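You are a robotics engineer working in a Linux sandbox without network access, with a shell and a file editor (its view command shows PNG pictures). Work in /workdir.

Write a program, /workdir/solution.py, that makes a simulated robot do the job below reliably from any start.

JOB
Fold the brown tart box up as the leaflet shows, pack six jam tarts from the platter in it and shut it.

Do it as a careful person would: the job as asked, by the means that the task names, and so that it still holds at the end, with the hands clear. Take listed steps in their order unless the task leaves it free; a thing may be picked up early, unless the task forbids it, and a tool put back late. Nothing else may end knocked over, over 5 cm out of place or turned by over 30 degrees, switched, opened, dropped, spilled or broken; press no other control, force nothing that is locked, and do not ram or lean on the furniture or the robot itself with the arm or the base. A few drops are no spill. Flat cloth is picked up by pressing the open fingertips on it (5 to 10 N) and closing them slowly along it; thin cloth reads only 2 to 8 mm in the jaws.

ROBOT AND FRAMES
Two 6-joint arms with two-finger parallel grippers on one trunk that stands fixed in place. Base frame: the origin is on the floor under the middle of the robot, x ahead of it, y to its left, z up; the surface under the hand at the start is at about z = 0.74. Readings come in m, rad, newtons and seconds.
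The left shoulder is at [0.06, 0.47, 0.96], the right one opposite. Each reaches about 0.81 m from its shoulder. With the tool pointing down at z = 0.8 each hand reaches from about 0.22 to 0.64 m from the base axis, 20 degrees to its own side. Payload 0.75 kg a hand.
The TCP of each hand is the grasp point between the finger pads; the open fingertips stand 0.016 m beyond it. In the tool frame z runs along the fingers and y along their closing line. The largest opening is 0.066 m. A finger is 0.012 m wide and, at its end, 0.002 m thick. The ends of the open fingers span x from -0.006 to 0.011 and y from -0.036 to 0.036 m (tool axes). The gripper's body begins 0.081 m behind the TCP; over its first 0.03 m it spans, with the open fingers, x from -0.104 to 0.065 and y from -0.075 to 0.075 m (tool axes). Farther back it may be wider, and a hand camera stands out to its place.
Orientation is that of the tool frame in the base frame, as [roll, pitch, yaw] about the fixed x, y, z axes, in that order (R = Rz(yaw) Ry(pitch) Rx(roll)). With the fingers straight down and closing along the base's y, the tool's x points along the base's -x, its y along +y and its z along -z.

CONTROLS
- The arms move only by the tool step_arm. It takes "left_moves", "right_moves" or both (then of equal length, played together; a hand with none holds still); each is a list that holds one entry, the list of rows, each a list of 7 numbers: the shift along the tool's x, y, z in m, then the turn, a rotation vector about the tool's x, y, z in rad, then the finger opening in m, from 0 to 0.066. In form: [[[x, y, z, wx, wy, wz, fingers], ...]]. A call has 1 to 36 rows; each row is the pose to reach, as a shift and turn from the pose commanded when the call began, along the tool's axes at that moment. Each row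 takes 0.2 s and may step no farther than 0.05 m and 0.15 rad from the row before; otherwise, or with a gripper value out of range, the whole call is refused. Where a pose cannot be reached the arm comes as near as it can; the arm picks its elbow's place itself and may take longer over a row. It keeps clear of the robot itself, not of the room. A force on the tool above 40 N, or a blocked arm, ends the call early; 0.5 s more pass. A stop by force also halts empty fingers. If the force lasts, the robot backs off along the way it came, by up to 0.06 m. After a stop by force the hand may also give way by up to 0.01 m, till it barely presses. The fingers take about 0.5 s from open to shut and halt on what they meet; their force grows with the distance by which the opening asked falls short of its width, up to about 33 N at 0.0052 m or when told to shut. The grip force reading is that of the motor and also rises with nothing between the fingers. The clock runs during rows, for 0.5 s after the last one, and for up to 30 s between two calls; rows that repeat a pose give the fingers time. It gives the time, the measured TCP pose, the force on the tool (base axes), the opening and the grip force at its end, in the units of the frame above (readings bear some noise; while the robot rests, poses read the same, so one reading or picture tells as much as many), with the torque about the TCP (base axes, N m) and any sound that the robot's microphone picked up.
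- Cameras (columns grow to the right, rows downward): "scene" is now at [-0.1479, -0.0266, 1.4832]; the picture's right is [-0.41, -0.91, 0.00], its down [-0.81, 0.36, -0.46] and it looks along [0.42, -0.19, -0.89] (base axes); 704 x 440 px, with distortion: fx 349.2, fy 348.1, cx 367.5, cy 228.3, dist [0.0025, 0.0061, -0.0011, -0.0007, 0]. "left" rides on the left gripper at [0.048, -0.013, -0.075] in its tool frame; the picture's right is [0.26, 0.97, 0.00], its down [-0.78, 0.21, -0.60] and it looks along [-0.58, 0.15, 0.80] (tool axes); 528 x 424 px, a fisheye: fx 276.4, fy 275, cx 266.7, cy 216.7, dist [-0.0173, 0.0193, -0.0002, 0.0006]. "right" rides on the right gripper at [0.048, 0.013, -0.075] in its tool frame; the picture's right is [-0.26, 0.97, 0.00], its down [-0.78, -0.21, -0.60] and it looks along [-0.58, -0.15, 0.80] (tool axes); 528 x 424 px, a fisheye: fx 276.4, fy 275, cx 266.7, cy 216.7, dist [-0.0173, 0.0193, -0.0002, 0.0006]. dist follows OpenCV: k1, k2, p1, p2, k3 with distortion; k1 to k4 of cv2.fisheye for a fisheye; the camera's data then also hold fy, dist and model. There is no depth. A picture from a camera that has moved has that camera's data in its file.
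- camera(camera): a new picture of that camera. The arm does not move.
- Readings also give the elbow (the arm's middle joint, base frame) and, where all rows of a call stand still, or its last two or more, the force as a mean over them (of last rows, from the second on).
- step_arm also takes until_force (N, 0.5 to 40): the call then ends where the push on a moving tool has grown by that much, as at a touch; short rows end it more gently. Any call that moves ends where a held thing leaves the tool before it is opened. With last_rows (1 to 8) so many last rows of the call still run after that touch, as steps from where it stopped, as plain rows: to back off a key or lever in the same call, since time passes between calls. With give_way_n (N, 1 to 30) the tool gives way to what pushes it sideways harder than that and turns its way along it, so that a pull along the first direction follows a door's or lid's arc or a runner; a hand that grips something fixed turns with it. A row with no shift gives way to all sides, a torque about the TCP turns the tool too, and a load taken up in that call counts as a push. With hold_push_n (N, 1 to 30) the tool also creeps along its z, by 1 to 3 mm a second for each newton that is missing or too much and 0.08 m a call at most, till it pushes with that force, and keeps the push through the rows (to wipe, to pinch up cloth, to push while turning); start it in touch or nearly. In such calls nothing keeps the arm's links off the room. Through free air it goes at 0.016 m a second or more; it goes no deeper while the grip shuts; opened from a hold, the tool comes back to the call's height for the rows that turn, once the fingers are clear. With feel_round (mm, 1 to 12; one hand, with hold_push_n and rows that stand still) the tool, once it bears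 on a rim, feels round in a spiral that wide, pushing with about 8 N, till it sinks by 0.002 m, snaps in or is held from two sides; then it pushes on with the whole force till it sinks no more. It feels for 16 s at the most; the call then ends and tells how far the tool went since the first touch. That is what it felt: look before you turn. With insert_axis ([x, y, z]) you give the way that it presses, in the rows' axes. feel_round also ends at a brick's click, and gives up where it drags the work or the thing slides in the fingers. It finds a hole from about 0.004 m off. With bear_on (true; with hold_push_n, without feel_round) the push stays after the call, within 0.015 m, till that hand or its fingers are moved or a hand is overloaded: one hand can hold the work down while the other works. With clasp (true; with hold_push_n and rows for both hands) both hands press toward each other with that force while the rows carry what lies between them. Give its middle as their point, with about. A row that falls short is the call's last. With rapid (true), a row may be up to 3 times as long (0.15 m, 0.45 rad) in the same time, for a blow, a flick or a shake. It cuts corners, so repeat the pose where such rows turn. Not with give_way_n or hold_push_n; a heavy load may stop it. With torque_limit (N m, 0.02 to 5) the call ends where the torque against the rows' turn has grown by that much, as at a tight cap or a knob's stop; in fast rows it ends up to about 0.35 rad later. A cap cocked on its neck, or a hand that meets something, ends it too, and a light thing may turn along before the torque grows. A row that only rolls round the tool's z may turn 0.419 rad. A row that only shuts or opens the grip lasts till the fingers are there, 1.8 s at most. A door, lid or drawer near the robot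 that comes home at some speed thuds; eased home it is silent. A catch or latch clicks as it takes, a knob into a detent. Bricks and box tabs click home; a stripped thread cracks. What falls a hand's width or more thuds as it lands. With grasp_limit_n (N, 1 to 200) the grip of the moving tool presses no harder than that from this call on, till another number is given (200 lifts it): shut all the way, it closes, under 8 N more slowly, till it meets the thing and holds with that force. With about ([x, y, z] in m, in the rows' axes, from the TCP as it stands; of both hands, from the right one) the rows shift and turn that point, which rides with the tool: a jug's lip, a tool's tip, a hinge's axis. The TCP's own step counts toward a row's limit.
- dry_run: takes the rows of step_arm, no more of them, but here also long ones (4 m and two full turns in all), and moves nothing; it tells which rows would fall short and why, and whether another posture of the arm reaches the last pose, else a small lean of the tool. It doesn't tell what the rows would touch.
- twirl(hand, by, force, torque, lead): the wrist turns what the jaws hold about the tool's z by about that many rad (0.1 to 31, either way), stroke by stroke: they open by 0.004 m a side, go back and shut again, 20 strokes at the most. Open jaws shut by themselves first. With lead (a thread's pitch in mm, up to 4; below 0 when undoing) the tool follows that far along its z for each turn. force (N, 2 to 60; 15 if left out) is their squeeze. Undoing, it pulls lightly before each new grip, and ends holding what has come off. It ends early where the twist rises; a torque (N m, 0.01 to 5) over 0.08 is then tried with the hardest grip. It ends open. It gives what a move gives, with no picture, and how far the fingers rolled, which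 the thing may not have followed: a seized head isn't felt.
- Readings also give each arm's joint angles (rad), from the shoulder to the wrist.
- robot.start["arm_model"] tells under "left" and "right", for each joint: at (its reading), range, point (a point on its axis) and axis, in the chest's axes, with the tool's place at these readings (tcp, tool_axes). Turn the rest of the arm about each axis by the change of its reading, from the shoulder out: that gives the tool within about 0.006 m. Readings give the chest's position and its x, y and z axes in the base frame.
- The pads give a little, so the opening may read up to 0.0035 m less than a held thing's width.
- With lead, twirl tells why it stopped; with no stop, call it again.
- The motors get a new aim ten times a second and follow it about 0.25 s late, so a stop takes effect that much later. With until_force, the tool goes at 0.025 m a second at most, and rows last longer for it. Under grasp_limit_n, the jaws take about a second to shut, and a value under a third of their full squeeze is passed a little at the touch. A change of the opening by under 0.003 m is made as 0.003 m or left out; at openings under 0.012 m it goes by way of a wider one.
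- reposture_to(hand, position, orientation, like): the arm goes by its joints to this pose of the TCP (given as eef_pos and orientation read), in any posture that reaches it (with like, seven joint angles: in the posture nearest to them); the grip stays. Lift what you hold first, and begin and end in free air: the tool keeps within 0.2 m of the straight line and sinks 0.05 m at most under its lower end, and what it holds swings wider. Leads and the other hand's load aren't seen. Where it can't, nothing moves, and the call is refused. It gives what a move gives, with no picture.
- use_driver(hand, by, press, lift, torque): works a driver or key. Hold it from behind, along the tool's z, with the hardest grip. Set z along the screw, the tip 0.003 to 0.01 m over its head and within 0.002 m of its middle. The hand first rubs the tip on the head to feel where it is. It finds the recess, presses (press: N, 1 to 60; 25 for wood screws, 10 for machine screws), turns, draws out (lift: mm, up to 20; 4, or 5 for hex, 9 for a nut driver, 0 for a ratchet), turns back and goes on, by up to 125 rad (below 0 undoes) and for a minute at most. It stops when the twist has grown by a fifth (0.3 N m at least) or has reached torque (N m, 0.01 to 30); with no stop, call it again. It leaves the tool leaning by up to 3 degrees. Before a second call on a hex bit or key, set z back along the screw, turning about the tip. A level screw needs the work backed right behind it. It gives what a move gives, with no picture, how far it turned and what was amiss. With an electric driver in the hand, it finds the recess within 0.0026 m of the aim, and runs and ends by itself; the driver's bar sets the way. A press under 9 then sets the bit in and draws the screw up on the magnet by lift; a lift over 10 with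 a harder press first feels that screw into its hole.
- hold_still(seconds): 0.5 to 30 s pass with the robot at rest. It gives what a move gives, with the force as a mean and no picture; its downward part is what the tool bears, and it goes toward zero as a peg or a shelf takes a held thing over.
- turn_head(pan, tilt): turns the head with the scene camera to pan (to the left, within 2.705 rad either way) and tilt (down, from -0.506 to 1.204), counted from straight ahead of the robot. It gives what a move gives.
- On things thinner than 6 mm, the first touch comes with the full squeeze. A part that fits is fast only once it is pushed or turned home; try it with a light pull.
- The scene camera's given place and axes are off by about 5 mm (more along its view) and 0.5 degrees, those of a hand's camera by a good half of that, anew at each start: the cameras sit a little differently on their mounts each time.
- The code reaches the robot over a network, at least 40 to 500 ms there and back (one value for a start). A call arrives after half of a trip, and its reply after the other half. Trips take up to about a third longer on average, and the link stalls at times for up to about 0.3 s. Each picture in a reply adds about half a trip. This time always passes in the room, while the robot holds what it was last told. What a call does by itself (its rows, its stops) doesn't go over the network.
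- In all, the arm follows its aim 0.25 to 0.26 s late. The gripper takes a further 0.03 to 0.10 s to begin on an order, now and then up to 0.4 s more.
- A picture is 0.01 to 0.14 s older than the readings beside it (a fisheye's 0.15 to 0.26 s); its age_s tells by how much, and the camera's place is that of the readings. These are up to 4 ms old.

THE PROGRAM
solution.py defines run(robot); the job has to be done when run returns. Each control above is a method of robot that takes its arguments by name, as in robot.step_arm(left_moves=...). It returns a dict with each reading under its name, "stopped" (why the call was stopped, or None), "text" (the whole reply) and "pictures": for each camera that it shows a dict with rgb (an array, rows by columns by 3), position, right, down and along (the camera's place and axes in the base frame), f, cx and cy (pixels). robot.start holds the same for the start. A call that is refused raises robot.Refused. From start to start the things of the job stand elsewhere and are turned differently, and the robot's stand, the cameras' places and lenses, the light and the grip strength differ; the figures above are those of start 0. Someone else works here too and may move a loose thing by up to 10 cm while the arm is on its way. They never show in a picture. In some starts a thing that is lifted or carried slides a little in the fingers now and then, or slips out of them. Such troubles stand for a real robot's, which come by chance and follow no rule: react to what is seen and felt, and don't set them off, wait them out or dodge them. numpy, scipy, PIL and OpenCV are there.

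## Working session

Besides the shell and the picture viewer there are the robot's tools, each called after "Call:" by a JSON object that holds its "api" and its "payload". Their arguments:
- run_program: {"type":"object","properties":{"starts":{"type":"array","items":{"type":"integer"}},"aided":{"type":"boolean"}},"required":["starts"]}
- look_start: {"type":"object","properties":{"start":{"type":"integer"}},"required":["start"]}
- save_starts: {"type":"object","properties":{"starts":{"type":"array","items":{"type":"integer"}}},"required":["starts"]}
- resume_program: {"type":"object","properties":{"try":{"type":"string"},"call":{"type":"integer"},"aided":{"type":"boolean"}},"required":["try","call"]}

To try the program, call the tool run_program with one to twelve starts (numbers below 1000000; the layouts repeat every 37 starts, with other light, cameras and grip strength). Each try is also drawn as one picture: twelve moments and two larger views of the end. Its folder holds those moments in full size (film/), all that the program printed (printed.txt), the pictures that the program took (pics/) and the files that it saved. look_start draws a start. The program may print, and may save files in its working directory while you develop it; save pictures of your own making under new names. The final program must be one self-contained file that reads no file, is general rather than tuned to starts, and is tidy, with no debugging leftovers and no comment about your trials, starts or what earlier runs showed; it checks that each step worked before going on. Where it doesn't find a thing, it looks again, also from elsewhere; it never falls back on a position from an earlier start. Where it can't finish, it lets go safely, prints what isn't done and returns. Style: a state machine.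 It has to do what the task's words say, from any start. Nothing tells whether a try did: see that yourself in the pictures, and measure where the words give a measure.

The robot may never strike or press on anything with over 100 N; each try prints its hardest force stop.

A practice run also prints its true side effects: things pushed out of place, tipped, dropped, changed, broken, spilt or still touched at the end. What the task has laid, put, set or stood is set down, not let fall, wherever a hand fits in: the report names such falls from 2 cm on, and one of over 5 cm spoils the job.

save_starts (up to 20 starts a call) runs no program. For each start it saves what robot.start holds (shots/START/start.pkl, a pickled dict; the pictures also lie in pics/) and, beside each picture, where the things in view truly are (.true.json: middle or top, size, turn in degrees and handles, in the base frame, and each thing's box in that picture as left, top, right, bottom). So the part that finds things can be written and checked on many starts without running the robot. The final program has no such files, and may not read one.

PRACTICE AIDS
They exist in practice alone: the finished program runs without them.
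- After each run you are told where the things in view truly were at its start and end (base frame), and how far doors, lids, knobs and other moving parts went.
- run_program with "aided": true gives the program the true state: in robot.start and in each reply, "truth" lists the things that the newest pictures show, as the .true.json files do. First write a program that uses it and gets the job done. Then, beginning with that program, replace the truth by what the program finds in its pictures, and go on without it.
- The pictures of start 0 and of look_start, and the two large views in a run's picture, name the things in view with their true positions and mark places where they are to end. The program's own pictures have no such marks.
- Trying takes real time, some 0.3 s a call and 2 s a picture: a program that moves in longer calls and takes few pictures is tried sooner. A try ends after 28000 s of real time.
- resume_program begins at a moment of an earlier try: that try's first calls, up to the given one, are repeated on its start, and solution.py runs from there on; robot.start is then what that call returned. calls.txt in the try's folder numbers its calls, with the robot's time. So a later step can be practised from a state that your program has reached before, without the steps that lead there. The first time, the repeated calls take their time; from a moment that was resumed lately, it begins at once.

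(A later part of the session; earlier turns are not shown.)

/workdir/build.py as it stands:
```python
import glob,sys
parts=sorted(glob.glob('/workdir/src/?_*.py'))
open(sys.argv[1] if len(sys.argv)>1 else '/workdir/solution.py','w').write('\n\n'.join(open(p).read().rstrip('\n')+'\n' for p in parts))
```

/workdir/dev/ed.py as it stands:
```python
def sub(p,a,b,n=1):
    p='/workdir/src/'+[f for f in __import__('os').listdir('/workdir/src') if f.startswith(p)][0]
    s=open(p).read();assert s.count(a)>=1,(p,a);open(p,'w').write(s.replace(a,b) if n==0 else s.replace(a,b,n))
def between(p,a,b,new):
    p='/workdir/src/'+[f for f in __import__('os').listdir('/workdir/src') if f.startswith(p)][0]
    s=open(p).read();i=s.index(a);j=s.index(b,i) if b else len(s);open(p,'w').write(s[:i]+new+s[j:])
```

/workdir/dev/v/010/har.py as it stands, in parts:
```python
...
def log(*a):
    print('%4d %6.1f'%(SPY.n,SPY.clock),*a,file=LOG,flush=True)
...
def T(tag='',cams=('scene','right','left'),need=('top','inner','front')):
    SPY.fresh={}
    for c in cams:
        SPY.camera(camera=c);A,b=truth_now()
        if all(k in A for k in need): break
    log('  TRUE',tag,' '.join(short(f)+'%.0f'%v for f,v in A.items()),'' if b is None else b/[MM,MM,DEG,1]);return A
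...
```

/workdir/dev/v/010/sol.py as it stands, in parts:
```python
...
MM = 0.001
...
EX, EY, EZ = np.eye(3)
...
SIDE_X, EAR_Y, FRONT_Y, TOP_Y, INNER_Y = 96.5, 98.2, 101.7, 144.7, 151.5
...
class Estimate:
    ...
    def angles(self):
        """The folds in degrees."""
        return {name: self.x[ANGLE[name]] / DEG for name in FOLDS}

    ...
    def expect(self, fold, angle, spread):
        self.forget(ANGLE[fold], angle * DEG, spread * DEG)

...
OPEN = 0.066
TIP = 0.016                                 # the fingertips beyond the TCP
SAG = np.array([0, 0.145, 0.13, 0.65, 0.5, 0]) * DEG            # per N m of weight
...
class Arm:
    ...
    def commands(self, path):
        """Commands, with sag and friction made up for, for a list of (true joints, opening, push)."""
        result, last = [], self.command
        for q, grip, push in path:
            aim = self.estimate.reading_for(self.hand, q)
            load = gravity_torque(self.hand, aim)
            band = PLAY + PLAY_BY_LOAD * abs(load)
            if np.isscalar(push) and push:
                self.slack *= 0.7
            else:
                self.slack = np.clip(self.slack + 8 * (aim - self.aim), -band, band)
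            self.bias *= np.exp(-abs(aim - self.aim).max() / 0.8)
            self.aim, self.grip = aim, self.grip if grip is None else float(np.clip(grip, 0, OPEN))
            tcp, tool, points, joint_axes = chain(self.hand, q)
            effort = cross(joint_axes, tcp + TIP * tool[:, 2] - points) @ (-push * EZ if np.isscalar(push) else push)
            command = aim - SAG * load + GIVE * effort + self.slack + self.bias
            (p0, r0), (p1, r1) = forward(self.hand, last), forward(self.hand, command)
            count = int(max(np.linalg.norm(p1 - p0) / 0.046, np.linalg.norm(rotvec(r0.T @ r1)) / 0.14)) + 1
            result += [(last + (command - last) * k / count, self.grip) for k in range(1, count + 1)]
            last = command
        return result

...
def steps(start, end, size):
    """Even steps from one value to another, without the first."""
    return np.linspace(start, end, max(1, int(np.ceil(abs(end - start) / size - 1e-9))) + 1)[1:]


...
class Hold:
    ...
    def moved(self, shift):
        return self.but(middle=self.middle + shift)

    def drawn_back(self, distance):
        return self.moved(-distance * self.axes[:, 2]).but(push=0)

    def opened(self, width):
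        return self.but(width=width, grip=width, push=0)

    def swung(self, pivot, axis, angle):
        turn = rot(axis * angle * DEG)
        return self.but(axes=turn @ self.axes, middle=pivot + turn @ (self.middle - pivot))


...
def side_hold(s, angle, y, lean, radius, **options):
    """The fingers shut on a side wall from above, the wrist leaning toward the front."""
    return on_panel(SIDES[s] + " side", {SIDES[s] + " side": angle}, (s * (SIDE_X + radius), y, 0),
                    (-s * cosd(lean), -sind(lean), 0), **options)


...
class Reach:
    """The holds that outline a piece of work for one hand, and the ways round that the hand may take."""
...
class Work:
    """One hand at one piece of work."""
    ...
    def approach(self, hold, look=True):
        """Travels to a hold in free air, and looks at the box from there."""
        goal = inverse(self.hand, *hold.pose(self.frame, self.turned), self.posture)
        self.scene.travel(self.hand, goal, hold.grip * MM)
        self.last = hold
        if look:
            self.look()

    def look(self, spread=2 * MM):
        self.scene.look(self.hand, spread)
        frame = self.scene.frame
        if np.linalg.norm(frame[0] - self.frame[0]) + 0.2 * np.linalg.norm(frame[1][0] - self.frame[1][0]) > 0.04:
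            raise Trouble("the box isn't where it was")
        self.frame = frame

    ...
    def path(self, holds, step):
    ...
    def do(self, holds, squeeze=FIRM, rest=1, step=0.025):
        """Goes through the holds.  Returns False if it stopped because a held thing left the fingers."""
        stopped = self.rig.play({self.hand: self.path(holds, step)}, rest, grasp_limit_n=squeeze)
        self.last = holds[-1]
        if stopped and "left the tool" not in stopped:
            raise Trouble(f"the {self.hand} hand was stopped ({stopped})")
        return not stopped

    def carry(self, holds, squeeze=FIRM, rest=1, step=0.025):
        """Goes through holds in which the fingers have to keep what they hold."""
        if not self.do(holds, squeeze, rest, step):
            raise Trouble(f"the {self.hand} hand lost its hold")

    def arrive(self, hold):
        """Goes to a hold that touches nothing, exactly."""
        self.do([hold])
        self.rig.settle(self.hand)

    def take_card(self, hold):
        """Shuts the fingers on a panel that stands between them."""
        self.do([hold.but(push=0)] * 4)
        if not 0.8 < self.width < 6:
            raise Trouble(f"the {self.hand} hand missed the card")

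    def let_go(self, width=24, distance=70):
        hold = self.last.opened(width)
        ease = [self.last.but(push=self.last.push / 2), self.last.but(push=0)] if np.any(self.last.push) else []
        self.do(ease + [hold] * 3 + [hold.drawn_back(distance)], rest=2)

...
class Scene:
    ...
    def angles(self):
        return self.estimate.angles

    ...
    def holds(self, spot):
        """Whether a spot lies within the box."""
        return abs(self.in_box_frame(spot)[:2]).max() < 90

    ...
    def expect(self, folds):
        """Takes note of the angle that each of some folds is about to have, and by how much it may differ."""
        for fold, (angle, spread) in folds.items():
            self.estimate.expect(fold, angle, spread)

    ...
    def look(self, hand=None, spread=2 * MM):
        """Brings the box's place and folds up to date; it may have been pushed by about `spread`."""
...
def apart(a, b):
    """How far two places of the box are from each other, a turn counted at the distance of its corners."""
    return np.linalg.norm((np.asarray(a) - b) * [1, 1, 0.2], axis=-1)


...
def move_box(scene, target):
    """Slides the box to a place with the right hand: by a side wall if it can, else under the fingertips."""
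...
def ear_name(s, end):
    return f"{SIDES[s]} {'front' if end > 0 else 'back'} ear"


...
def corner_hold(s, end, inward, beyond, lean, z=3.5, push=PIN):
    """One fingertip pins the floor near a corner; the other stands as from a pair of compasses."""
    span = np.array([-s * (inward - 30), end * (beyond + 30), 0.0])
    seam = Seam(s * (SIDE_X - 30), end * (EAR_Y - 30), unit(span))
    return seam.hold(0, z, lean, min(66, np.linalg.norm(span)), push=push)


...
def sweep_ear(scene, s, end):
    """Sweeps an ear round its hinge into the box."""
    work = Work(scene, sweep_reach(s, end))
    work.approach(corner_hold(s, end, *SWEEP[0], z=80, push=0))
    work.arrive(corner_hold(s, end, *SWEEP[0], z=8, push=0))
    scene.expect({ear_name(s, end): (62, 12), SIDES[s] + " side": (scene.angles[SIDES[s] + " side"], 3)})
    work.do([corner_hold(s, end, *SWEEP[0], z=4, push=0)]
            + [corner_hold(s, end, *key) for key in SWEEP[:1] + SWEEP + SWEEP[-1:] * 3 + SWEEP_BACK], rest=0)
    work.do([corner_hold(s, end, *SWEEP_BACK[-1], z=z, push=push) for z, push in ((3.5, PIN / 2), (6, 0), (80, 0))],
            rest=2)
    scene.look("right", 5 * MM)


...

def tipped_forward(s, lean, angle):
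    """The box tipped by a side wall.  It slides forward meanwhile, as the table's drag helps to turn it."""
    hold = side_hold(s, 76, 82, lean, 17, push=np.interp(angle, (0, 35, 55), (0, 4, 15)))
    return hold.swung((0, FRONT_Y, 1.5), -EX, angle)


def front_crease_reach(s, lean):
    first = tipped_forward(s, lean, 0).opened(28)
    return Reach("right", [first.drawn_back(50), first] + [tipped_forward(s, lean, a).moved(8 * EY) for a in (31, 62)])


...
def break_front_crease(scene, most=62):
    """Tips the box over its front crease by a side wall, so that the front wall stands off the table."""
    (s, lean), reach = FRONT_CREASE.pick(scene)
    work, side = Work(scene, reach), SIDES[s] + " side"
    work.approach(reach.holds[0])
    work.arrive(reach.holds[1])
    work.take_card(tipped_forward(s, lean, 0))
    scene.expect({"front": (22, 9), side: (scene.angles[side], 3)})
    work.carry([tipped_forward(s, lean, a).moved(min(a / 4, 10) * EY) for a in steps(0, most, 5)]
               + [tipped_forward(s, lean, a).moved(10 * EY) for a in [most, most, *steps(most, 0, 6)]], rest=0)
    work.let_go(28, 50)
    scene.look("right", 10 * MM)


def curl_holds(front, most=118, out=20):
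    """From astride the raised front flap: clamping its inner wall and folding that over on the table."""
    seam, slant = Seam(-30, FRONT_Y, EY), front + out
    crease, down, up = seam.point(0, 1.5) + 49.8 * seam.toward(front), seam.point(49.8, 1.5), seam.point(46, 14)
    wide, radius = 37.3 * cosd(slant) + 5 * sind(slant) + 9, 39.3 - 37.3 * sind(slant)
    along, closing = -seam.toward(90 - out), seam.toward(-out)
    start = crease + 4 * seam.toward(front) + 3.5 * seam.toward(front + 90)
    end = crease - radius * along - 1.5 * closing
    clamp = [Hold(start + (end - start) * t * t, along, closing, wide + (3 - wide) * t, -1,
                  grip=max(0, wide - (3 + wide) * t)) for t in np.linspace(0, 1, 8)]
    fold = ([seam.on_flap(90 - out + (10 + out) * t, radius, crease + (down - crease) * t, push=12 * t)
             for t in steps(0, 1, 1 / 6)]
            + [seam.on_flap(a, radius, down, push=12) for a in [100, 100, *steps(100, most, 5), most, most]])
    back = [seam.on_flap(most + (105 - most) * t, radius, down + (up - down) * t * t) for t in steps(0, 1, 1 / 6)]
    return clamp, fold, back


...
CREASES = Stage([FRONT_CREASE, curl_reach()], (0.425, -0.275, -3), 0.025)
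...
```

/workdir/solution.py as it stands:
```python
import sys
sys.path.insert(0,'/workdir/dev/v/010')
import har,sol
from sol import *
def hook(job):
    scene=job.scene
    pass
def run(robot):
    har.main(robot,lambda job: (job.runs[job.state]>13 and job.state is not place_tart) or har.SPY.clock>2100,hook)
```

```bash
cd /workdir; cat lg.sh; cat mk.py; N=60 W=230 ./lg.sh "147_start8" "== break_creases"
```

```text
#!/bin/bash
# lg.sh RUNGLOB [from-pattern] : compact log
for d in runs/$1; do echo "#### $d"; awk -v p="${2:-.}" '$0~p{f=1} f' $d/log.txt | sed -E 's/ +/ /g; s/\[ /[/g; s/\. / /g; s/\.\]/]/g; s/ miss//' | cut -c1-${W:-200} | grep -v "${X:-@@@}" | head -${N:-200}; done
"""python mk.py ['until expr'] ['hook code'] : writes a practice solution.py that runs the present sources under the harness"""
import glob,os,sys,shutil
n=len(glob.glob('/workdir/dev/v/*'));d='/workdir/dev/v/%03d'%n;os.makedirs(d)
os.system('python /workdir/build.py %s/sol.py'%d);[shutil.copy(f,d) for f in ['/workdir/dev/har.py']+glob.glob('/workdir/dev/x[0-9]*.py')]
until=sys.argv[1] if len(sys.argv)>1 and sys.argv[1] else 'False';hook=sys.argv[2] if len(sys.argv)>2 else 'pass'
open('/workdir/solution.py','w').write('import sys\nsys.path.insert(0,%r)\nimport har,sol\nfrom sol import *\ndef hook(job):\n    scene=job.scene\n    %s\ndef run(robot):\n    har.main(robot,lambda job: %s,hook)\n'%(d,hook.replace('\n','\n    '),until));print(d)
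#### runs/147_start8
 251 366.1 == break_creases
 251 366.1 > move_box [425 -275 -52.4]
 254 371.2 fit sr [100 98] at [409.4 -212.1 -7.1] err [-0.6 0.9 -0.1] fs70/70 ffe63/63 fbe85/85 ns69 nfe63 nbe86/87
 255 373.3 do r move_box 1640 [-0.9 0.4 -0.8] w 26.0/26 sq 0 F [1 -0 1]
 257 376.1 do r take_card 1350 [-0 0.4 -0.1] w 2.0/0 sq 20 F [-5 -2 1]
 258 378.1 do r move_box 1643 [-0.2 0.4 0.3] w 2.0/0 sq 20 F [-6 -1 0]
 259 380.4 do r let_go 1357 [1 -1.4 1.5] w 26.0/26 sq 0 F [-0 0 -2]
 261 380.4 fit sr [100 90] at [424.4 -273.9 -3.8] err [-0.6 0.1 0.2] fs69/69 ffe63/63 fbe85/85 ns69 nfe63 nbe86/87
 261 380.4 > break_front_crease
 264 384.3 fit sr [100 84] at [424.5 -273.8 -3.8] err [-0.5 0.2 0.2] fs69/69 ffe63/63 fbe85 ns69/69 nfe63/64 nbe86/87
 265 386.4 do r break_front_crease 1944 [-0.8 -1.7 -0.8] w 29.1/28 sq 0 F [-2 -3 2]
 270 392.0 do r take_card 1350 [0.8 1.2 1.7] w 2.2/0 sq 20 F [1 2 0]
 271 397.8 do r break_front_crease 1947 [0.2 1.6 1.2] w 2.5/0 sq 20 F [1 3 -1]
 272 400.0 do r let_go 1357 [-0.3 1.2 -1.2] w 28.3/28 sq 0 F [2 2 -2]
 274 400.0 fit sr [100 84] at [429.3 -256.9 -1.1] err [-0.7 1.1 -0.1] fro4/4 fs69/69 ffe63/63 fbe85 ns69/69 nfe63/49* nbe86/87
 274 400.0 == break_creases
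 274 400.0 > break_front_crease
 277 402.4 fit sr [100 84] at [429.4 -256.8 -1.1] err [-0.6 1.2 -0.1] fro4/4 fs69/69 ffe63/63 fbe85 ns69/69 nfe63/49* nbe86/87
 278 404.6 do r break_front_crease 1944 [-0.8 -0.6 -0.1] w 28.3/28 sq 0 F [-1 -3 3]
 280 407.3 do r take_card 1350 [1.4 0.8 0.1] w 2.2/0 sq 20 F [-2 -2 1]
 281 413.1 do r break_front_crease 1947 [2 5.9 5.4] w 2.5/0 sq 20 F [2 3 1]
 282 415.7 do r let_go 1357 [0.3 1 1.9] w 28.3/28 sq 0 F [2 2 -1]
 284 415.7 fit sr [99 86] at [437.3 -236.3 1.8] err [-0.7 1.7 -0.2] fro4/4 fs69/69 ffe63/63 fbe85 ns69/69 nfe63/49* nbe86/86
 284 415.7 == break_creases
 284 415.7 > break_front_crease
 287 418.2 fit sr [99 85] at [437.3 -235.7 1.9] err [-0.7 2.3 -0.1] fro4/4 fs69/69 ffe63/63 fbe85 ns69/69 nfe63/49* nbe86/86
 288 420.3 do r break_front_crease 1944 [-0 -0.5 0.3] w 28.3/28 sq 0 F [-3 -2 2]
 289 422.1 do r take_card 1350 [1 0.1 0.8] w 2.2/0 sq 20 F [-2 -2 1]
 290 427.9 do r break_front_crease 1947 [1.4 1.6 1.2] w 2.5/0 sq 20 F [2 2 -1]
 291 430.1 do r let_go 1357 [-0.5 0.3 -0 ] w 28.3/28 sq 0 F [2 2 -1]
 293 430.1 fit sr [97 85] at [441.3 -220.1 4.2] err [-0.7 0.9 0.2] fro5/4 fs69/69 ffe63/63 fbe85 ns69/69 nfe63/49* nbe86/86
 293 430.1 == break_creases
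 293 430.1 > break_front_crease
 296 432.5 fit sr [94 85] at [441.2 -220.1 4.2] err [-0.8 0.9 0.2] fro5/4 fs69/69 ffe63/63 fbe85 ns69/69 nfe63/49* nbe86/86
 297 434.4 do r break_front_crease 1944 [0.2 0.6 1.6] w 28.3/28 sq 0 F [-1 -2 0]
 301 439.0 do r take_card 1350 [-0.2 -0.4 0.1] w 2.2/0 sq 20 F [2 2 0]
 302 444.8 do r break_front_crease 1947 [2.4 0.6 1.1] w 2.2/0 sq 19 F [2 3 -2]
 303 447.0 do r let_go 1357 [1.8 0.3 -0 ] w 28.3/28 sq 0 F [2 3 -2]
 305 447.0 fit sr [96 85] at [444.7 -204.7 6.5] err [-1.3 1.3 0.5] fro5/5 fs69/69 ffe63/62 fbe85 ns69/69 nfe63/49* nbe86/86
 305 447.0 == break_creases
 305 447.0 > break_front_crease
 308 449.3 fit sr [94 84] at [444.7 -204.7 6.5] err [-1.3 1.3 0.5] fro5/5 fs69/69 ffe63/62 fbe85 ns69/69 nfe63/49* nbe86/86
 309 451.6 do r break_front_crease 1944 [0.3 0.9 -0.5] w 28.3/28 sq 0 F [-2 -2 2]
 314 457.2 do r take_card 1350 [-0.7 2.5 -0.6] w 2.2/0 sq 20 F [-1 -1 1]
 315 463.0 do r break_front_crease 1947 [1.6 0.1 1.4] w 2.2/0 sq 20 F [3 3 -1]
 316 465.2 do r let_go 1357 [0.7 -0.6 0.4] w 28.3/28 sq 0 F [2 2 -2]
 318 465.2 fit sr [98 84] at [447.1 -190 8.8] err [-0.9 2 -0.2] fro6/5 fs69/69 ffe63/62 fbe85 ns69/69 nfe63/49* nbe86/86
 318 465.2 == break_creases
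 318 465.2 > break_front_crease
 321 467.4 fit sr [98 86] at [447.1 -190.1 8.8] err [-0.9 1.9 -0.2] fro6/5 fs69/69 ffe63/62 fbe85 ns69/69 nfe63/49* nbe86/86
 322 469.4 do r break_front_crease 1944 [-1.4 0.2 0.3] w 28.3/28 sq 0 F [-4 -1 2]
 327 475.0 do r take_card 1350 [0.6 0.4 0.2] w 2.2/0 sq 20 F [-1 -2 2]
 328 481.0 do r break_front_crease 1947 [1.1 -0.1 1.4] w 2.2/0 sq 20 F [3 3 -1]
 329 483.2 do r let_go 1357 [-0.7 -1.6 1.6] w 28.3/28 sq 0 F [3 2 -2]
 331 483.2 fit sr [100 86] at [449.2 -174.3 11.4] err [-0.8 1.7 0.4] fro6/6 fs69/69 ffe63/62 fbe85 ns69/69 nfe63/49* nbe86/86
 331 483.2 == break_creases
 331 483.2 > break_front_crease
 334 485.5 fit sr [100 84] at [449.1 -174.3 11.5] err [-0.9 1.7 0.5] fro6/6 fs69/69 ffe63/62 fbe85 ns69/69 nfe63/49* nbe86/86
 335 487.5 do r break_front_crease 1944 [-1.8 0.6 1.4] w 28.3/28 sq 0 F [-3 -2 1]
 340 493.1 do r take_card 1350 [0.7 -0.5 -0.2] w 2.2/0 sq 20 F [-1 -2 1]
```

```bash
cd /workdir; cat dev/har.py | head -150; cat dev/ed.py
```

```text
"""Practice harness: logs, records pictures, saves and restores checkpoints."""
import os,sys,pickle,glob,time,traceback,zlib
import sol
from sol import *
np.set_printoptions(precision=1,suppress=True,linewidth=220)
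TN={'left side':'far side','right side':'near side','left front ear':'far front ear','right front ear':'near front ear','left back ear':'far back ear','right back ear':'near back ear','front wall':'front','wall top':'top','inner wall':'inner','back wall':'back','lid':'lid','lid flap':'flap','left lid wing':'far wing','right lid wing':'near wing'}
def short(f): return ''.join(w[0] for w in f.split()) if ' ' in f else f[:3]
LOG=None
def log(*a):
    print('%4d %6.1f'%(SPY.n,SPY.clock),*a,file=LOG,flush=True)
class Spy:
    def __init__(s,robot,n=0):
        s._r=robot;s.n=n;s.start=robot.start;s.Refused=robot.Refused;s.truth={};s.fresh={};s.tarts=[];s.datas={};s.note(robot.start)
    def note(s,r):
        s.last=r;s.clock=r.get('clock',getattr(s,'clock',0))
        if r.get('pictures') and r.get('truth'):
            for t in r['truth']:
                k=t['name'].replace('brown tart box ','');s.truth[k]=t;s.fresh[k]=t
            s.tarts=[t['centre'] for t in r['truth'] if t['name']=='jam tart']
    def __getattr__(s,k):
        f=getattr(s._r,k)
        def g(**a):
            try: r=f(**a)
            except s.Refused as e: s.n+=1;log('   REFUSED',k,e);raise
            s.n+=1;s.note(r)
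            if k=='camera': s.datas[a['camera']]=r['pictures'][a['camera']]
            ex=[l[:160] for l in r['text'].split('\n') if any(w in l for w in('sound','click','thud','stopped','reach','heard'))]
            if ex: log('   !',k,ex)
            return r
        return g
def truth_now():
    T={TN[k]:t['now'] for k,t in SPY.fresh.items() if k in TN};b=SPY.fresh.get('brown tart box')
    return T,None if b is None else np.array([*b['centre'][:2],wrap(b['yaw']-180,360)*DEG,b['tilt']])
def T(tag='',cams=('scene','right','left'),need=('top','inner','front')):
    SPY.fresh={}
    for c in cams:
        SPY.camera(camera=c);A,b=truth_now()
        if all(k in A for k in need): break
    log('  TRUE',tag,' '.join(short(f)+'%.0f'%v for f,v in A.items()),'' if b is None else b/[MM,MM,DEG,1]);return A
def patch():
    opic=Rig.picture
    def picture(self,camera):
        p=opic(self,camera);d=dict(SPY.datas[camera]);d.pop('rgb')
        p.rec=dict(camera=camera,data=d,n=SPY.n,joints=p.joints,tool=None if camera=='scene' else self.arms[camera].tool_reading,palette=self.palettes[camera],width=None if camera=='scene' else self.arms[camera].width,tarts=SPY.tarts)
        pickle.dump(p.rec,open('rec/p%04d.pkl'%SPY.n,'wb'));return p
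    Rig.picture=picture
    ofit=Fit.__init__
    def fit(self,e,pictures):
        before=e.angles;p0=e.place;ofit(self,e,pictures);T,b=truth_now();A=e.angles
        pickle.dump(dict(prior=self.prior,x=e.x,cov=e.cov,pics=[p.rec['n'] for p in pictures],T=T,box=b),open('rec/f%04d_%d.pkl'%(SPY.n,len(glob.glob('rec/f%04d*'%SPY.n))),'wb'))
        s=' '.join(short(f)+'%.0f'%A[f]+('/%.0f'%T[f] if f in T else '')+('*' if f in T and abs(T[f]-A[f])>5 else '') for f in FOLDS if abs(A[f])>2.5 or abs(T.get(f,0))>2.5)
        log('  fit',''.join(p.camera[0] for p in pictures),(self.agreement()*100).round(),'at',e.place/[MM,MM,DEG],'err',None if b is None else (e.place-b[:3])/[MM,MM,DEG],'TILT %.0f'%b[3] if b is not None and b[3] else '',s)
    Fit.__init__=fit
    olook=Scene.look
    def look(self,*a,**k): SPY.fresh={};return olook(self,*a,**k)
    Scene.look=look
    odo=Work.do
    def do(self,holds,*a,**k):
        try: return odo(self,holds,*a,**k)
        finally:
            f=[f for f in traceback.extract_stack()[:-1] if f.name not in('do','carry','arrive')][-1]
            log('    do',self.hand[0],f.name,f.lineno,'miss',self.fingertip()-self.last.middle,'w %.1f/%.0f'%(self.width,self.last.grip),'sq %.0f'%self.arm.squeeze,'F',(self.frame[1].T@self.arm.force).round())
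    Work.do=do
    def logged(name):
        f=getattr(sol,name)
        def g(*a,**k):
            log(' >',name,*[x for x in a if isinstance(x,(int,float,str))],*[x*1000 for x in a if isinstance(x,np.ndarray)]);r=f(*a,**k)
            if isinstance(r,(bool,int,np.ndarray)): log(' <',name,r*1000 if isinstance(r,np.ndarray) else r,*([np.array(min(SPY.tarts,key=lambda t:np.linalg.norm(t-r)))*1000] if name=='spot_tart' and SPY.tarts else []))
            return r
        setattr(sol,name,g)
    for name in 'push_aside move_box calibrate pinch_up crease_side sweep_ear hold_box_down squeeze_ear break_front_crease curl_inner_wall break_back_crease roll_front_wall latch_front_wall fold_by_grip hem_wing swing_lid_over tuck_flap press_lid_home move_tart spot_tart'.split():
        if hasattr(sol,name): logged(name)
    sol.print=lambda *a:(log('PRINT',*a),print(*a))
def key(r): return '%.1f_%08x'%(r['clock'],zlib.crc32(repr([list(r[h+'_joint angles']) for h in HANDS]).encode()))
def stages():
    S={k:v for k,v in vars(sol).items() if isinstance(v,Stage)}
    for k,d in vars(sol).items():
        if isinstance(d,dict) and k!='__builtins__': S.update({'%s%s'%(k,j):v for j,v in d.items() if isinstance(v,Stage)})
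    return S
def save(job):
    sc=job.scene;stage=sc.stage;sc.stage=next((k for k,v in stages().items() if v is stage),None);sc.rig.robot=None
    try: pickle.dump((SPY.n,job),open('ck/%04d_%.1f_%s.pkl'%(SPY.n,SPY.clock,job.state.__name__),'wb'))
    finally: sc.stage=stage;sc.rig.robot=SPY
def rebuild(d,now):
    n=max(int(l.split()[0]) for l in open(d+'/log.txt') if l.split()[2:3]==['=='] and float(l.split()[1])<now+0.2)
    _,job=pickle.load(open(sorted(glob.glob(d+'/ck/*.pkl'))[0],'rb'));sc=job.scene;sc.rig.robot=SPY;SPY.n=n
    f=pickle.load(open([f for f in sorted(glob.glob(d+'/rec/f*.pkl')) if int(os.path.basename(f)[1:5])<=n][-1],'rb'))
    e=sc.estimate;e.x,e.cov=f['x'],f['cov'];e.last_seen=e.angles;sc.rig.take(SPY.start)
    for h in HANDS: sc.rig.arms[h].restart();sc.rig.arms[h].grip=sc.rig.arms[h].width
    for h in HANDS: sc.rig.reposture(h,PARK[h])
    sc.see_things(sc.rig.picture('scene'));sc.look();job.state=close_front;log('rebuilt',d,n);return job
def main(robot,until=None,hook=None,source='*'):
    global SPY,LOG
    os.makedirs('ck',exist_ok=True);os.makedirs('rec',exist_ok=True);LOG=open('log.txt','w');SPY=Spy(robot);patch()
    if robot.start['clock']>0:
        start=os.getcwd().split('_start')[-1]
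        now=robot.start['clock'];files=[f for f in sorted(glob.glob('/workdir/runs/%s_start%s/ck/*.pkl'%(source,start))) if -0.2<now-float(os.path.basename(f).split('_')[1])<4]
        if files:
            files.sort(key=lambda f:(f.split('/')[3],float(os.path.basename(f).split('_')[1]),os.path.getmtime(f)))
            SPY.n,job=pickle.load(open(files[-1],'rb'));sc=job.scene;sc.rig.robot=SPY;sc.stage=stages().get(sc.stage);log('resumed',files[-1],now)
        else: job=rebuild('/workdir/runs/136_start'+start,now)
        job.runs={s:0 for s in STATES_OF_JOB}
    else: job=Job(SPY)
    if hook: hook(job)
    while job.state:
        save(job);log('==',job.state.__name__)
        if until and until(job): log('stopped by harness');return
        try: job.step()
        except Exception: log(traceback.format_exc());raise
    log('END')
def sub(p,a,b,n=1):
    p='/workdir/src/'+[f for f in __import__('os').listdir('/workdir/src') if f.startswith(p)][0]
    s=open(p).read();assert s.count(a)>=1,(p,a);open(p,'w').write(s.replace(a,b) if n==0 else s.replace(a,b,n))
def between(p,a,b,new):
    p='/workdir/src/'+[f for f in __import__('os').listdir('/workdir/src') if f.startswith(p)][0]
    s=open(p).read();i=s.index(a);j=s.index(b,i) if b else len(s);open(p,'w').write(s[:i]+new+s[j:])
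```

```bash
cd /workdir; python - <<'E'
import sys;sys.path.insert(0,'/workdir/dev')
from ed import *
between('k','def tipped_forward','def front_crease_reach','''def tipped_forward(s, lean, angle, push=0.0):
    """The box tipped by a side wall.  It is pushed down and forward, as the table's drag helps to turn it."""
    hold = side_hold(s, 76, TIP_Y, lean, TIP_R, push=push * (TIP_F * EY - EZ))
    return hold.swung((0, FRONT_Y, 1.5), -EX, angle)


TIP_Y, TIP_R, TIP_F, TIP_N, TIP_A = 88, 22, 0.35, 20, (8, 25)


''')
between('k','''    scene.expect({"front": (22, 9), side''','def curl_holds','''    scene.expect({"front": (20, 10), side: (scene.angles[side], 3), ear: (scene.angles[ear] - 3, 6)})
    work.carry([tipped_forward(s, lean, a, np.interp(a, TIP_A, (0, TIP_N))).moved(min(a / 4, 10) * EY)
                for a in [*steps(0, most, 5), most, most]]
               + [tipped_forward(s, lean, a).moved(10 * EY) for a in steps(most, 0, 6)], rest=0)
    work.let_go(28, 50)
    scene.look("right", 10 * MM)


''')
sub('k','''work, side = Work(scene, reach), SIDES[s] + " side"''','''work, side, ear = Work(scene, reach), SIDES[s] + " side", ear_name(s, 1)''')
sub('f','''            self.aim, self.grip = aim, self.grip if grip is None else float(np.clip(grip, 0, OPEN))
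''','''            self.aim, self.grip = aim, self.grip if grip is None else float(min(grip, OPEN)) * (grip > NARROWEST)
''')
sub('f','''TIP = 0.016 ''','''NARROWEST = 0.005                           # a smaller opening is asked as none, as the jaws leave out small steps
TIP = 0.016 ''')
sub('k','''            + [corner_hold(s, end, *key) for key in SWEEP[:1] + SWEEP + SWEEP[-1:] * 3 + SWEEP_BACK], rest=0)
    work.do([corner_hold(s, end, *SWEEP_BACK[-1], z=z, push=push) for z, push in ((3.5, PIN / 2), (6, 0), (80, 0))],
            rest=2)
''','''            + [corner_hold(s, end, *key, push=PIN - 2) for key in SWEEP[:1] + SWEEP + SWEEP[-1:] * 3]
            + [corner_hold(s, end, *key, push=PIN / 2) for key in SWEEP_BACK], rest=0)
    work.do([corner_hold(s, end, *SWEEP_BACK[-1], z=z, push=0) for z in (6, 80)], rest=2)
''')
E
grep -n "grip" src/l_front.py src/m_lid.py src/n_tarts.py | cut -c1-170; grep -n "^ *25[0-2] " runs/147_start8/calls.txt | cut -c1-150; ls runs/147_start8/ck | head -30;  grep -n "sweep_ear" -A6 runs/147_start10/log.txt | grep -B3 -A3 "stopped" | cut -c1-220 | head -30
```

```text
src/l_front.py:89:    grip, reach = FAR_SIDE.pick(scene)
src/l_front.py:92:        return side_hold(1, angle, *grip, 13, push=36)
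src/l_front.py:113:    left.do([last.but(grip=19)] * 2 + [last.but(grip=0)] * 5)
src/l_front.py:116:            left.do([last.but(grip=0)] * 5)
src/l_front.py:158:    ridge, firm = RidgePress(scene), astride(9.8, out=3, grip=0)
src/l_front.py:182:            left.do([left.last.but(grip=0)] * 4)
src/m_lid.py:14:    """Holds that grip a panel as it stands and carry it through stages of the folds."""
src/m_lid.py:48:def fold_by_grip(scene, holds_for, results):
src/n_tarts.py:57:def tart_hold(spot, bearing, lean, width, grip=None, lift=0):
src/n_tarts.py:61:    return Hold((spot - BASE[0]) / MM + (12.5 + lift) * EZ + 7.5 * along, along, cross(EZ, out), width, grip=grip)
src/n_tarts.py:70:    def at_start(self, width, grip=None, lift=0):
src/n_tarts.py:71:        return tart_hold(self.start, self.bearings[0], self.lean, width, grip, lift)
src/n_tarts.py:73:    def at_end(self, width, grip=None, lift=0):
src/n_tarts.py:74:        return tart_hold(self.end, self.bearings[1], self.lean, width, grip, lift)
250:250 361.6 s step_arm
251:251 366.1 s step_arm
252:252 371.2 s step_arm
0000_0.0_survey.pkl
0006_7.5_learn_right_arm.pkl
0026_34.0_raise_sides.pkl
0041_55.2_raise_sides.pkl
0056_76.1_raise_sides.pkl
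0079_103.5_raise_sides.pkl
0091_121.1_raise_sides.pkl
0115_158.8_raise_sides.pkl
0126_176.1_raise_sides.pkl
0141_194.5_raise_sides.pkl
0154_213.4_fold_ears.pkl
0154_213.4_raise_sides.pkl
0164_232.2_fold_ears.pkl
0173_248.0_fold_ears.pkl
0186_263.4_fold_ears.pkl
0195_276.8_fold_ears.pkl
0207_296.5_fold_ears.pkl
0207_296.5_learn_left_arm.pkl
0218_312.0_square_back_ears.pkl
0237_338.4_square_back_ears.pkl
0249_358.1_square_back_ears.pkl
0251_366.1_break_creases.pkl
0274_400.0_break_creases.pkl
0284_415.7_break_creases.pkl
0293_430.1_break_creases.pkl
0305_447.0_break_creases.pkl
0318_465.2_break_creases.pkl
0331_483.2_break_creases.pkl
0344_501.1_break_creases.pkl
0357_519.1_break_creases.pkl
143: 200  282.5  > sweep_ear -1 -1
144- 203  288.8   fit sr [99. 96.] at [ 388.5 -209.9   -6.9] err [-0.5 -4.9  0.1]  fs71/71 fbe6/5 ns72/70 nbe9/10
145: 204  291.0     do r sweep_ear 1845 miss [-4.1 -0.3 -2.6] w 65.0/65 sq 0 F [ 0. -0.  1.]
146- 207  298.9    ! step_arm ['stopped in row 27 (right hand): the force on the tool passed its limit at 43 N (the readings are from after the stop); the commanded pose is now the measured on']
147: 207  298.9     do r sweep_ear 1847 miss [3.9 8.2 1.8] w 29.6/60 sq 0 F [-1. -3.  2.]
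148- 207  298.9 PRINT Trying again, as the right hand was stopped (stopped in row 27 (right hand): the force on the tool passed its limit at 43 N (the readings are from after the stop); the commanded pose is now the meas
149- 211  303.6   fit s [98.] at [ 387.5 -203.3   -7.6] err [-0.5 -4.3  0.4]  fs71/71 fbe6/5 ns71/66 nbe-0/60*
150- 211  303.6 == fold_ears
151: 211  303.6  > sweep_ear -1 -1
```

```bash
cd /workdir; python mk.py "job.state is not break_creases or job.runs[job.state]>4"
```

```text
/workdir/dev/v/011
```

Call:
{"api": "resume_program", "payload": {"try": "147_start8", "call": 251, "aided": true}}

```text
start 8: the program ran to its end; ended at 467 s after 68 calls; force stops 1, the hardest at 40 N; side effects: none; picture: runs/148_start8/film.png
truly, at the start (base frame, m): brown tart box middle [0.434, -0.112, 0.741], turned 176.0 degrees; jam tart middle [0.464, 0.348, 0.761], turned 64.0 degrees; brown tart box inside top [0.434, -0.113, 0.743], turned 176.0 degrees; jam tart middle [0.493, 0.266, 0.761], turned 40.0 degrees; jam tart middle [0.381, 0.322, 0.761], turned 100.0 degrees; jam tart middle [0.52, 0.179, 0.761], turned 54.0 degrees; jam tart middle [0.411, 0.234, 0.761], turned 24.0 degrees; jam tart middle [0.44, 0.156, 0.761], turned 66.0 degrees; brown tart box right side middle [0.316, -0.104, 0.741], turned to 0.0 degrees (shut 90.0, open 0.0); brown tart box right front ear middle [0.324, 0.021, 0.741], turned to 0.0 degrees (shut 90.0, open 0.0); platter middle [0.451, 0.251, 0.745], turned 19.0 degrees; brown tart box front wall middle [0.441, 0.011, 0.741], turned to -0.0 degrees (shut 90.0, open 0.0); brown tart box wall top middle [0.443, 0.036, 0.741], turned to 0.0 degrees (shut 90.0, open 0.0); brown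 tart box inner wall middle [0.444, 0.061, 0.741], turned to 0.0 degrees (shut 90.0, open 0.0); brown tart box right back ear middle [0.309, -0.227, 0.741], turned to 0.0 degrees (shut 90.0, open 0.0); brown tart box back wall middle [0.426, -0.235, 0.741], turned to -0.0 degrees (shut 90.0, open 0.0)
truly, at the end (base frame, m): brown tart box middle [0.443, -0.193, 0.742], turned -169.0 degrees; jam tart middle [0.464, 0.348, 0.761], turned 64.0 degrees; brown tart box inside top [0.443, -0.195, 0.743], turned -169.0 degrees; jam tart middle [0.493, 0.266, 0.761], turned 40.0 degrees; jam tart middle [0.381, 0.322, 0.761], turned 100.0 degrees; jam tart middle [0.52, 0.179, 0.761], turned 54.0 degrees; jam tart middle [0.411, 0.234, 0.761], turned 24.0 degrees; jam tart middle [0.44, 0.156, 0.761], turned 66.0 degrees; brown tart box right front ear middle [0.33, -0.09, 0.766], turned to 29.2 degrees (shut 90.0, open 0.0); brown tart box right side middle [0.341, -0.212, 0.762], turned to 69.3 degrees (shut 90.0, open 0.0); brown tart box front wall middle [0.42, -0.072, 0.742], turned to 0.7 degrees (shut 90.0, open 0.0); brown tart box wall top middle [0.415, -0.047, 0.742], turned to -0.1 degrees (shut 90.0, open 0.0); brown tart box inner wall middle [0.411, -0.023, 0.742], turned to 0.3 degrees (shut 90.0, open 0.0); brown tart box right back ear middle [0.382, -0.306, 0.77], turned to 86.5 degrees (shut 90.0, open 0.0); brown tart box left front ear middle [0.503, -0.069, 0.77], turned to 62.5 degrees (shut 90.0, open 0.0); brown tart box back wall middle [0.466, -0.314, 0.742], turned to -0.1 degrees (shut 90.0, open 0.0)
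truly, parts that move: brown tart box right side turns from 90 (shut) to 0 (open) degrees: 0 at the start, 0 to 134.6 on the way, 69.3 at the end; brown tart box right front ear turns from 90 (shut) to 0 (open) degrees: 0 at the start, -0.3 to 64.1 on the way, 29.2 at the end; brown tart box front wall turns from 90 (shut) to 0 (open) degrees: -0 at the start, -0 to 1 on the way, 0.7 at the end; brown tart box wall top turns from 90 (shut) to 0 (open) degrees: 0 at the start, -0.1 to 0.2 on the way, -0.1 at the end; brown tart box inner wall turns from 90 (shut) to 0 (open) degrees: 0 at the start, 0 to 0.4 on the way, 0.3 at the end; brown tart box right back ear turns from 90 (shut) to 0 (open) degrees: 0 at the start, 0 to 165.6 on the way, 86.5 at the end; brown tart box back wall turns from 90 (shut) to 0 (open) degrees: -0 at the start, -0.2 to 0.4 on the way, -0.1 at the end; brown tart box left side turns from 90 (shut) to 0 (open) degrees: 0 at the start, -0.1 to 135.4 on the way, 68.8 at the end
```

```bash
cd /workdir; N=70 W=200 ./lg.sh "148_start8"
```

```text
#### runs/148_start8
 251 366.1 resumed /workdir/runs/147_start8/ck/0251_366.1_break_creases.pkl 366.1
 251 366.1 == break_creases
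 251 366.1 > move_box [425 -275 -52.4]
 254 371.2 fit sr [100 98] at [409.4 -212.2 -7.1] err [-0.6 0.8 -0.1] fs70/70 ffe63/63 fbe85/85 ns69 nfe63 nbe86/87
 255 373.5 do r move_box 1641 [-0.4 0.6 -1.1] w 26.0/26 sq 0 F [1 -0 0]
 257 376.2 do r take_card 1351 [-0.4 0.1 1.1] w 2.0/0 sq 20 F [4 2 -0]
 258 378.2 do r move_box 1644 [-0.8 1.2 0.2] w 2.2/0 sq 20 F [-1 1 3]
 259 380.6 do r let_go 1358 [1 -1.4 1.9] w 26.0/26 sq 0 F [-0 0 -2]
 261 380.6 fit sr [100 93] at [424.2 -271.5 -4.3] err [-0.8 0.5 -0.3] fs69/69 ffe63/63 fbe85/85 ns69 nfe63 nbe87/87
 261 380.6 > break_front_crease
 264 384.4 fit sr [100 88] at [424.2 -271.6 -4.3] err [-0.8 0.4 -0.3] fs69/69 ffe63/63 fbe85 ns69/69 nfe63/64 nbe87/87
 265 386.4 do r break_front_crease 1948 [-1.4 -0.9 -0 ] w 29.1/28 sq 0 F [-2 -2 2]
 268 390.4 do r take_card 1351 [-0.9 0.2 0.1] w 2.2/0 sq 20 F [1 1 0]
 269 396.2 do r break_front_crease 1951 [1.3 1.6 1.2] w 2.5/0 sq 20 F [2 2 -1]
 270 398.3 do r let_go 1358 [0.6 1.1 1.3] w 28.3/28 sq 0 F [2 2 -1]
 272 398.3 fit sr [100 89] at [430.8 -252.4 -1 ] err [-1.2 0.6 0 ] fs69 ffe63/63 fbe85 ns69/69 nfe39/38 nbe87/87
 272 398.3 == break_creases
 272 398.3 > break_front_crease
 275 400.9 fit sr [100 88] at [430.8 -252.2 -1 ] err [-1.2 0.8 0 ] fs69 ffe63/63 fbe85 ns69/69 nfe39/38 nbe86/87
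 276 403.0 do r break_front_crease 1948 [0.8 0.5 -0 ] w 28.3/28 sq 0 F [-1 -1 1]
 281 408.7 do r take_card 1351 [2.6 2.3 1.3] w 2.2/0 sq 20 F [-1 -2 2]
 282 414.5 do r break_front_crease 1951 [1.6 1 2.1] w 2.2/0 sq 20 F [2 2 -2]
 283 416.7 do r let_go 1358 [-0.3 0.7 -0.6] w 28.3/28 sq 0 F [2 3 -2]
 285 416.7 fit sr [100 88] at [435.4 -238.8 2.7] err [-0.6 1.2 -0.3] fs69/69 ffe63/63 fbe85 ns69/69 nfe31/30 nbe86/86
 285 416.7 == break_creases
 285 416.7 > break_front_crease
 288 419.4 fit sr [94 89] at [435.5 -239 2.8] err [-0.5 1 -0.2] fs69 ffe63/63 fbe85 ns69/69 nfe31/30 nbe86/86
 289 421.4 do r break_front_crease 1948 [-0.8 -0.7 -2.4] w 28.3/28 sq 0 F [-2 -2 1]
 293 426.1 do r take_card 1351 [0.1 -0.7 -0.1] w 2.2/0 sq 20 F [0 0 4]
 294 431.9 do r break_front_crease 1951 [1.3 0 1.3] w 2.5/0 sq 20 F [2 2 -1]
 295 434.0 do r let_go 1358 [-0.1 0.8 -0.2] w 28.3/28 sq 0 F [2 2 -1]
 297 434.0 fit sr [97 89] at [438.9 -223.5 5.6] err [-1.1 1.5 -0.4] fs69 ffe63/63 fbe85 ns69/69 nfe29/29 nbe86/86
 297 434.0 == break_creases
 297 434.0 > break_front_crease
 300 436.9 fit sr [95 88] at [438.8 -223.3 5.7] err [-1.2 1.7 -0.3] fs69 ffe63/63 fbe85 ns69/69 nfe29/29 nbe87/86
 301 438.9 do r break_front_crease 1948 [-0.3 0.4 -0.5] w 28.3/28 sq 0 F [-2 -3 1]
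 302 440.7 do r take_card 1351 [0.5 2.4 0.3] w 2.2/0 sq 20 F [-1 -1 2]
 303 446.5 do r break_front_crease 1951 [1.2 1 1.1] w 2.5/0 sq 20 F [1 3 0]
 304 448.6 do r let_go 1358 [-0.3 -1.1 -0.8] w 28.3/28 sq 0 F [2 3 -1]
 306 448.6 fit sr [98 89] at [440.7 -207.6 8.2] err [-1.3 1.4 0.2] fs69 ffe63/63 fbe85 ns69/69 nfe29/29 nbe87/86
 306 448.6 == break_creases
 306 448.6 > break_front_crease
 309 451.2 fit sr [98 89] at [440.9 -207.6 8.2] err [-1.1 1.4 0.2] fs69 ffe63/63 fbe85 ns69/69 nfe29/29 nbe87/86
 310 453.5 do r break_front_crease 1948 [0 0.9 -1.1] w 28.3/28 sq 0 F [-3 -2 2]
 315 459.1 do r take_card 1351 [2.5 1.7 1.3] w 2.2/0 sq 20 F [2 1 0]
 316 464.9 do r break_front_crease 1951 [1 1 0.7] w 2.5/0 sq 20 F [2 2 -2]
 317 467.1 do r let_go 1358 [0.2 -1 -0.5] w 28.3/28 sq 0 F [3 2 -1]
 319 467.1 fit sr [99 89] at [442.2 -191.8 10.8] err [-0.8 1.2 -0.2] fs69 ffe63/62 fbe85 ns69/69 nfe28/29 nbe87/86
 319 467.1 == break_creases
 319 467.1 stopped by harness
```

```bash
cd /workdir; cat > dev/x20.py <<'E'
import sol,har
from sol import *
def trial(scene,y,r,lean,N,A,F,lift,stops):
    s=-1
    def tf(a,push=0.0):
        return side_hold(s,76,y,lean,r,push=push*(F*EY-EZ)).swung((0,FRONT_Y,1.5),-EX,a)
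    har.log('TRIAL',y,r,lean,N,A,F,lift)
    first=tf(0).opened(28)
    reach=Reach('right',[first.drawn_back(50),first]+[tf(a).moved(8*EY) for a in (31,stops[-1])])
    work=Work(scene,reach);work.approach(reach.holds[0]);work.arrive(first);work.take_card(tf(0))
    a0=0
    mv=lambda a:min(a/4,10)*EY+np.interp(a,(0,8,25,40),(0,lift,lift,0))*EZ
    for a1 in stops:
        work.do([tf(a,np.interp(a,A,(0,N))).moved(mv(a)) for a in steps(a0,a1,5)],rest=1);a0=a1
        har.T('at %d'%a1,cams=('scene',),need=('front',))
    work.do([tf(a).moved(mv(a0)[1]*EY) for a in steps(a0,0,6)],rest=0);work.let_go(28,50)
    scene.expect({'front':(10,10),'near front ear':(60,8)});scene.look('right',10*MM)
def go(scene,L):
    for t in L:
        if apart(scene.estimate.place,CREASES.place)>0.03: move_box(scene,CREASES.place)
        trial(scene,*t)
E
python mk.py "True" "import x20;x20.go(scene,[(82,17,-14,0,(20,40),0,0,(10,20,30)),(82,8,-14,0,(20,40),0,0,(10,20,30)),(88,8,-14,0,(20,40),0,0,(10,20,30)),(86,17,-14,0,(20,40),0,3,(10,20,30))])"
```

```text
/workdir/dev/v/012
```

Call:
{"api": "resume_program", "payload": {"try": "147_start8", "call": 251, "aided": true}}

```text
start 8: the program ran to its end; ended at 468 s after 93 calls; force stops 0; side effects: none; picture: runs/149_start8/film.png
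truly, at the start (base frame, m): brown tart box middle [0.434, -0.112, 0.741], turned 176.0 degrees; jam tart middle [0.464, 0.348, 0.761], turned 64.0 degrees; brown tart box inside top [0.434, -0.113, 0.743], turned 176.0 degrees; jam tart middle [0.493, 0.266, 0.761], turned 40.0 degrees; jam tart middle [0.381, 0.322, 0.761], turned 100.0 degrees; jam tart middle [0.52, 0.179, 0.761], turned 54.0 degrees; jam tart middle [0.411, 0.234, 0.761], turned 24.0 degrees; jam tart middle [0.44, 0.156, 0.761], turned 66.0 degrees; brown tart box right side middle [0.316, -0.104, 0.741], turned to 0.0 degrees (shut 90.0, open 0.0); brown tart box right front ear middle [0.324, 0.021, 0.741], turned to 0.0 degrees (shut 90.0, open 0.0); platter middle [0.451, 0.251, 0.745], turned 19.0 degrees; brown tart box front wall middle [0.441, 0.011, 0.741], turned to -0.0 degrees (shut 90.0, open 0.0); brown tart box wall top middle [0.443, 0.036, 0.741], turned to 0.0 degrees (shut 90.0, open 0.0); brown tart box inner wall middle [0.444, 0.061, 0.741], turned to 0.0 degrees (shut 90.0, open 0.0); brown tart box right back ear middle [0.309, -0.227, 0.741], turned to 0.0 degrees (shut 90.0, open 0.0); brown tart box back wall middle [0.426, -0.235, 0.741], turned to -0.0 degrees (shut 90.0, open 0.0)
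truly, at the end (base frame, m): brown tart box middle [0.436, -0.251, 0.742], turned -178.0 degrees; jam tart middle [0.464, 0.348, 0.761], turned 64.0 degrees; brown tart box inside top [0.436, -0.253, 0.743], turned -178.0 degrees; jam tart middle [0.493, 0.266, 0.761], turned 40.0 degrees; jam tart middle [0.381, 0.322, 0.761], turned 100.0 degrees; jam tart middle [0.52, 0.179, 0.761], turned 54.0 degrees; jam tart middle [0.411, 0.234, 0.761], turned 24.0 degrees; jam tart middle [0.44, 0.156, 0.761], turned 66.0 degrees; brown tart box right front ear middle [0.347, -0.138, 0.769], turned to 49.5 degrees (shut 90.0, open 0.0); brown tart box right side middle [0.331, -0.254, 0.762], turned to 69.4 degrees (shut 90.0, open 0.0); brown tart box front wall middle [0.432, -0.128, 0.742], turned to 0.8 degrees (shut 90.0, open 0.0); brown tart box wall top middle [0.431, -0.103, 0.742], turned to 1.3 degrees (shut 90.0, open 0.0); brown tart box inner wall middle [0.431, -0.079, 0.744], turned to 1.4 degrees (shut 90.0, open 0.0); brown tart box right back ear middle [0.357, -0.353, 0.77], turned to 86.6 degrees (shut 90.0, open 0.0); brown tart box left front ear middle [0.514, -0.138, 0.77], turned to 62.7 degrees (shut 90.0, open 0.0); brown tart box back wall middle [0.439, -0.374, 0.742], turned to -0.0 degrees (shut 90.0, open 0.0)
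truly, parts that move: brown tart box right side turns from 90 (shut) to 0 (open) degrees: 0 at the start, 0 to 76.9 on the way, 69.4 at the end; brown tart box right front ear turns from 90 (shut) to 0 (open) degrees: 0 at the start, 0 to 63.8 on the way, 49.5 at the end; brown tart box front wall turns from 90 (shut) to 0 (open) degrees: -0 at the start, -0 to 13.2 on the way, 0.8 at the end; brown tart box wall top turns from 90 (shut) to 0 (open) degrees: 0 at the start, 0 to 3.6 on the way, 1.3 at the end; brown tart box inner wall turns from 90 (shut) to 0 (open) degrees: 0 at the start, 0 to 2.8 on the way, 1.4 at the end; brown tart box right back ear turns from 90 (shut) to 0 (open) degrees: 0 at the start, 0 to 86.7 on the way, 86.6 at the end; brown tart box back wall turns from 90 (shut) to 0 (open) degrees: -0 at the start, -0.1 to -0 on the way, -0 at the end; brown tart box right lid wing turns from 90 (shut) to 0 (open) degrees: 0 at the start, 0 to 0 on the way, 0 at the end
```

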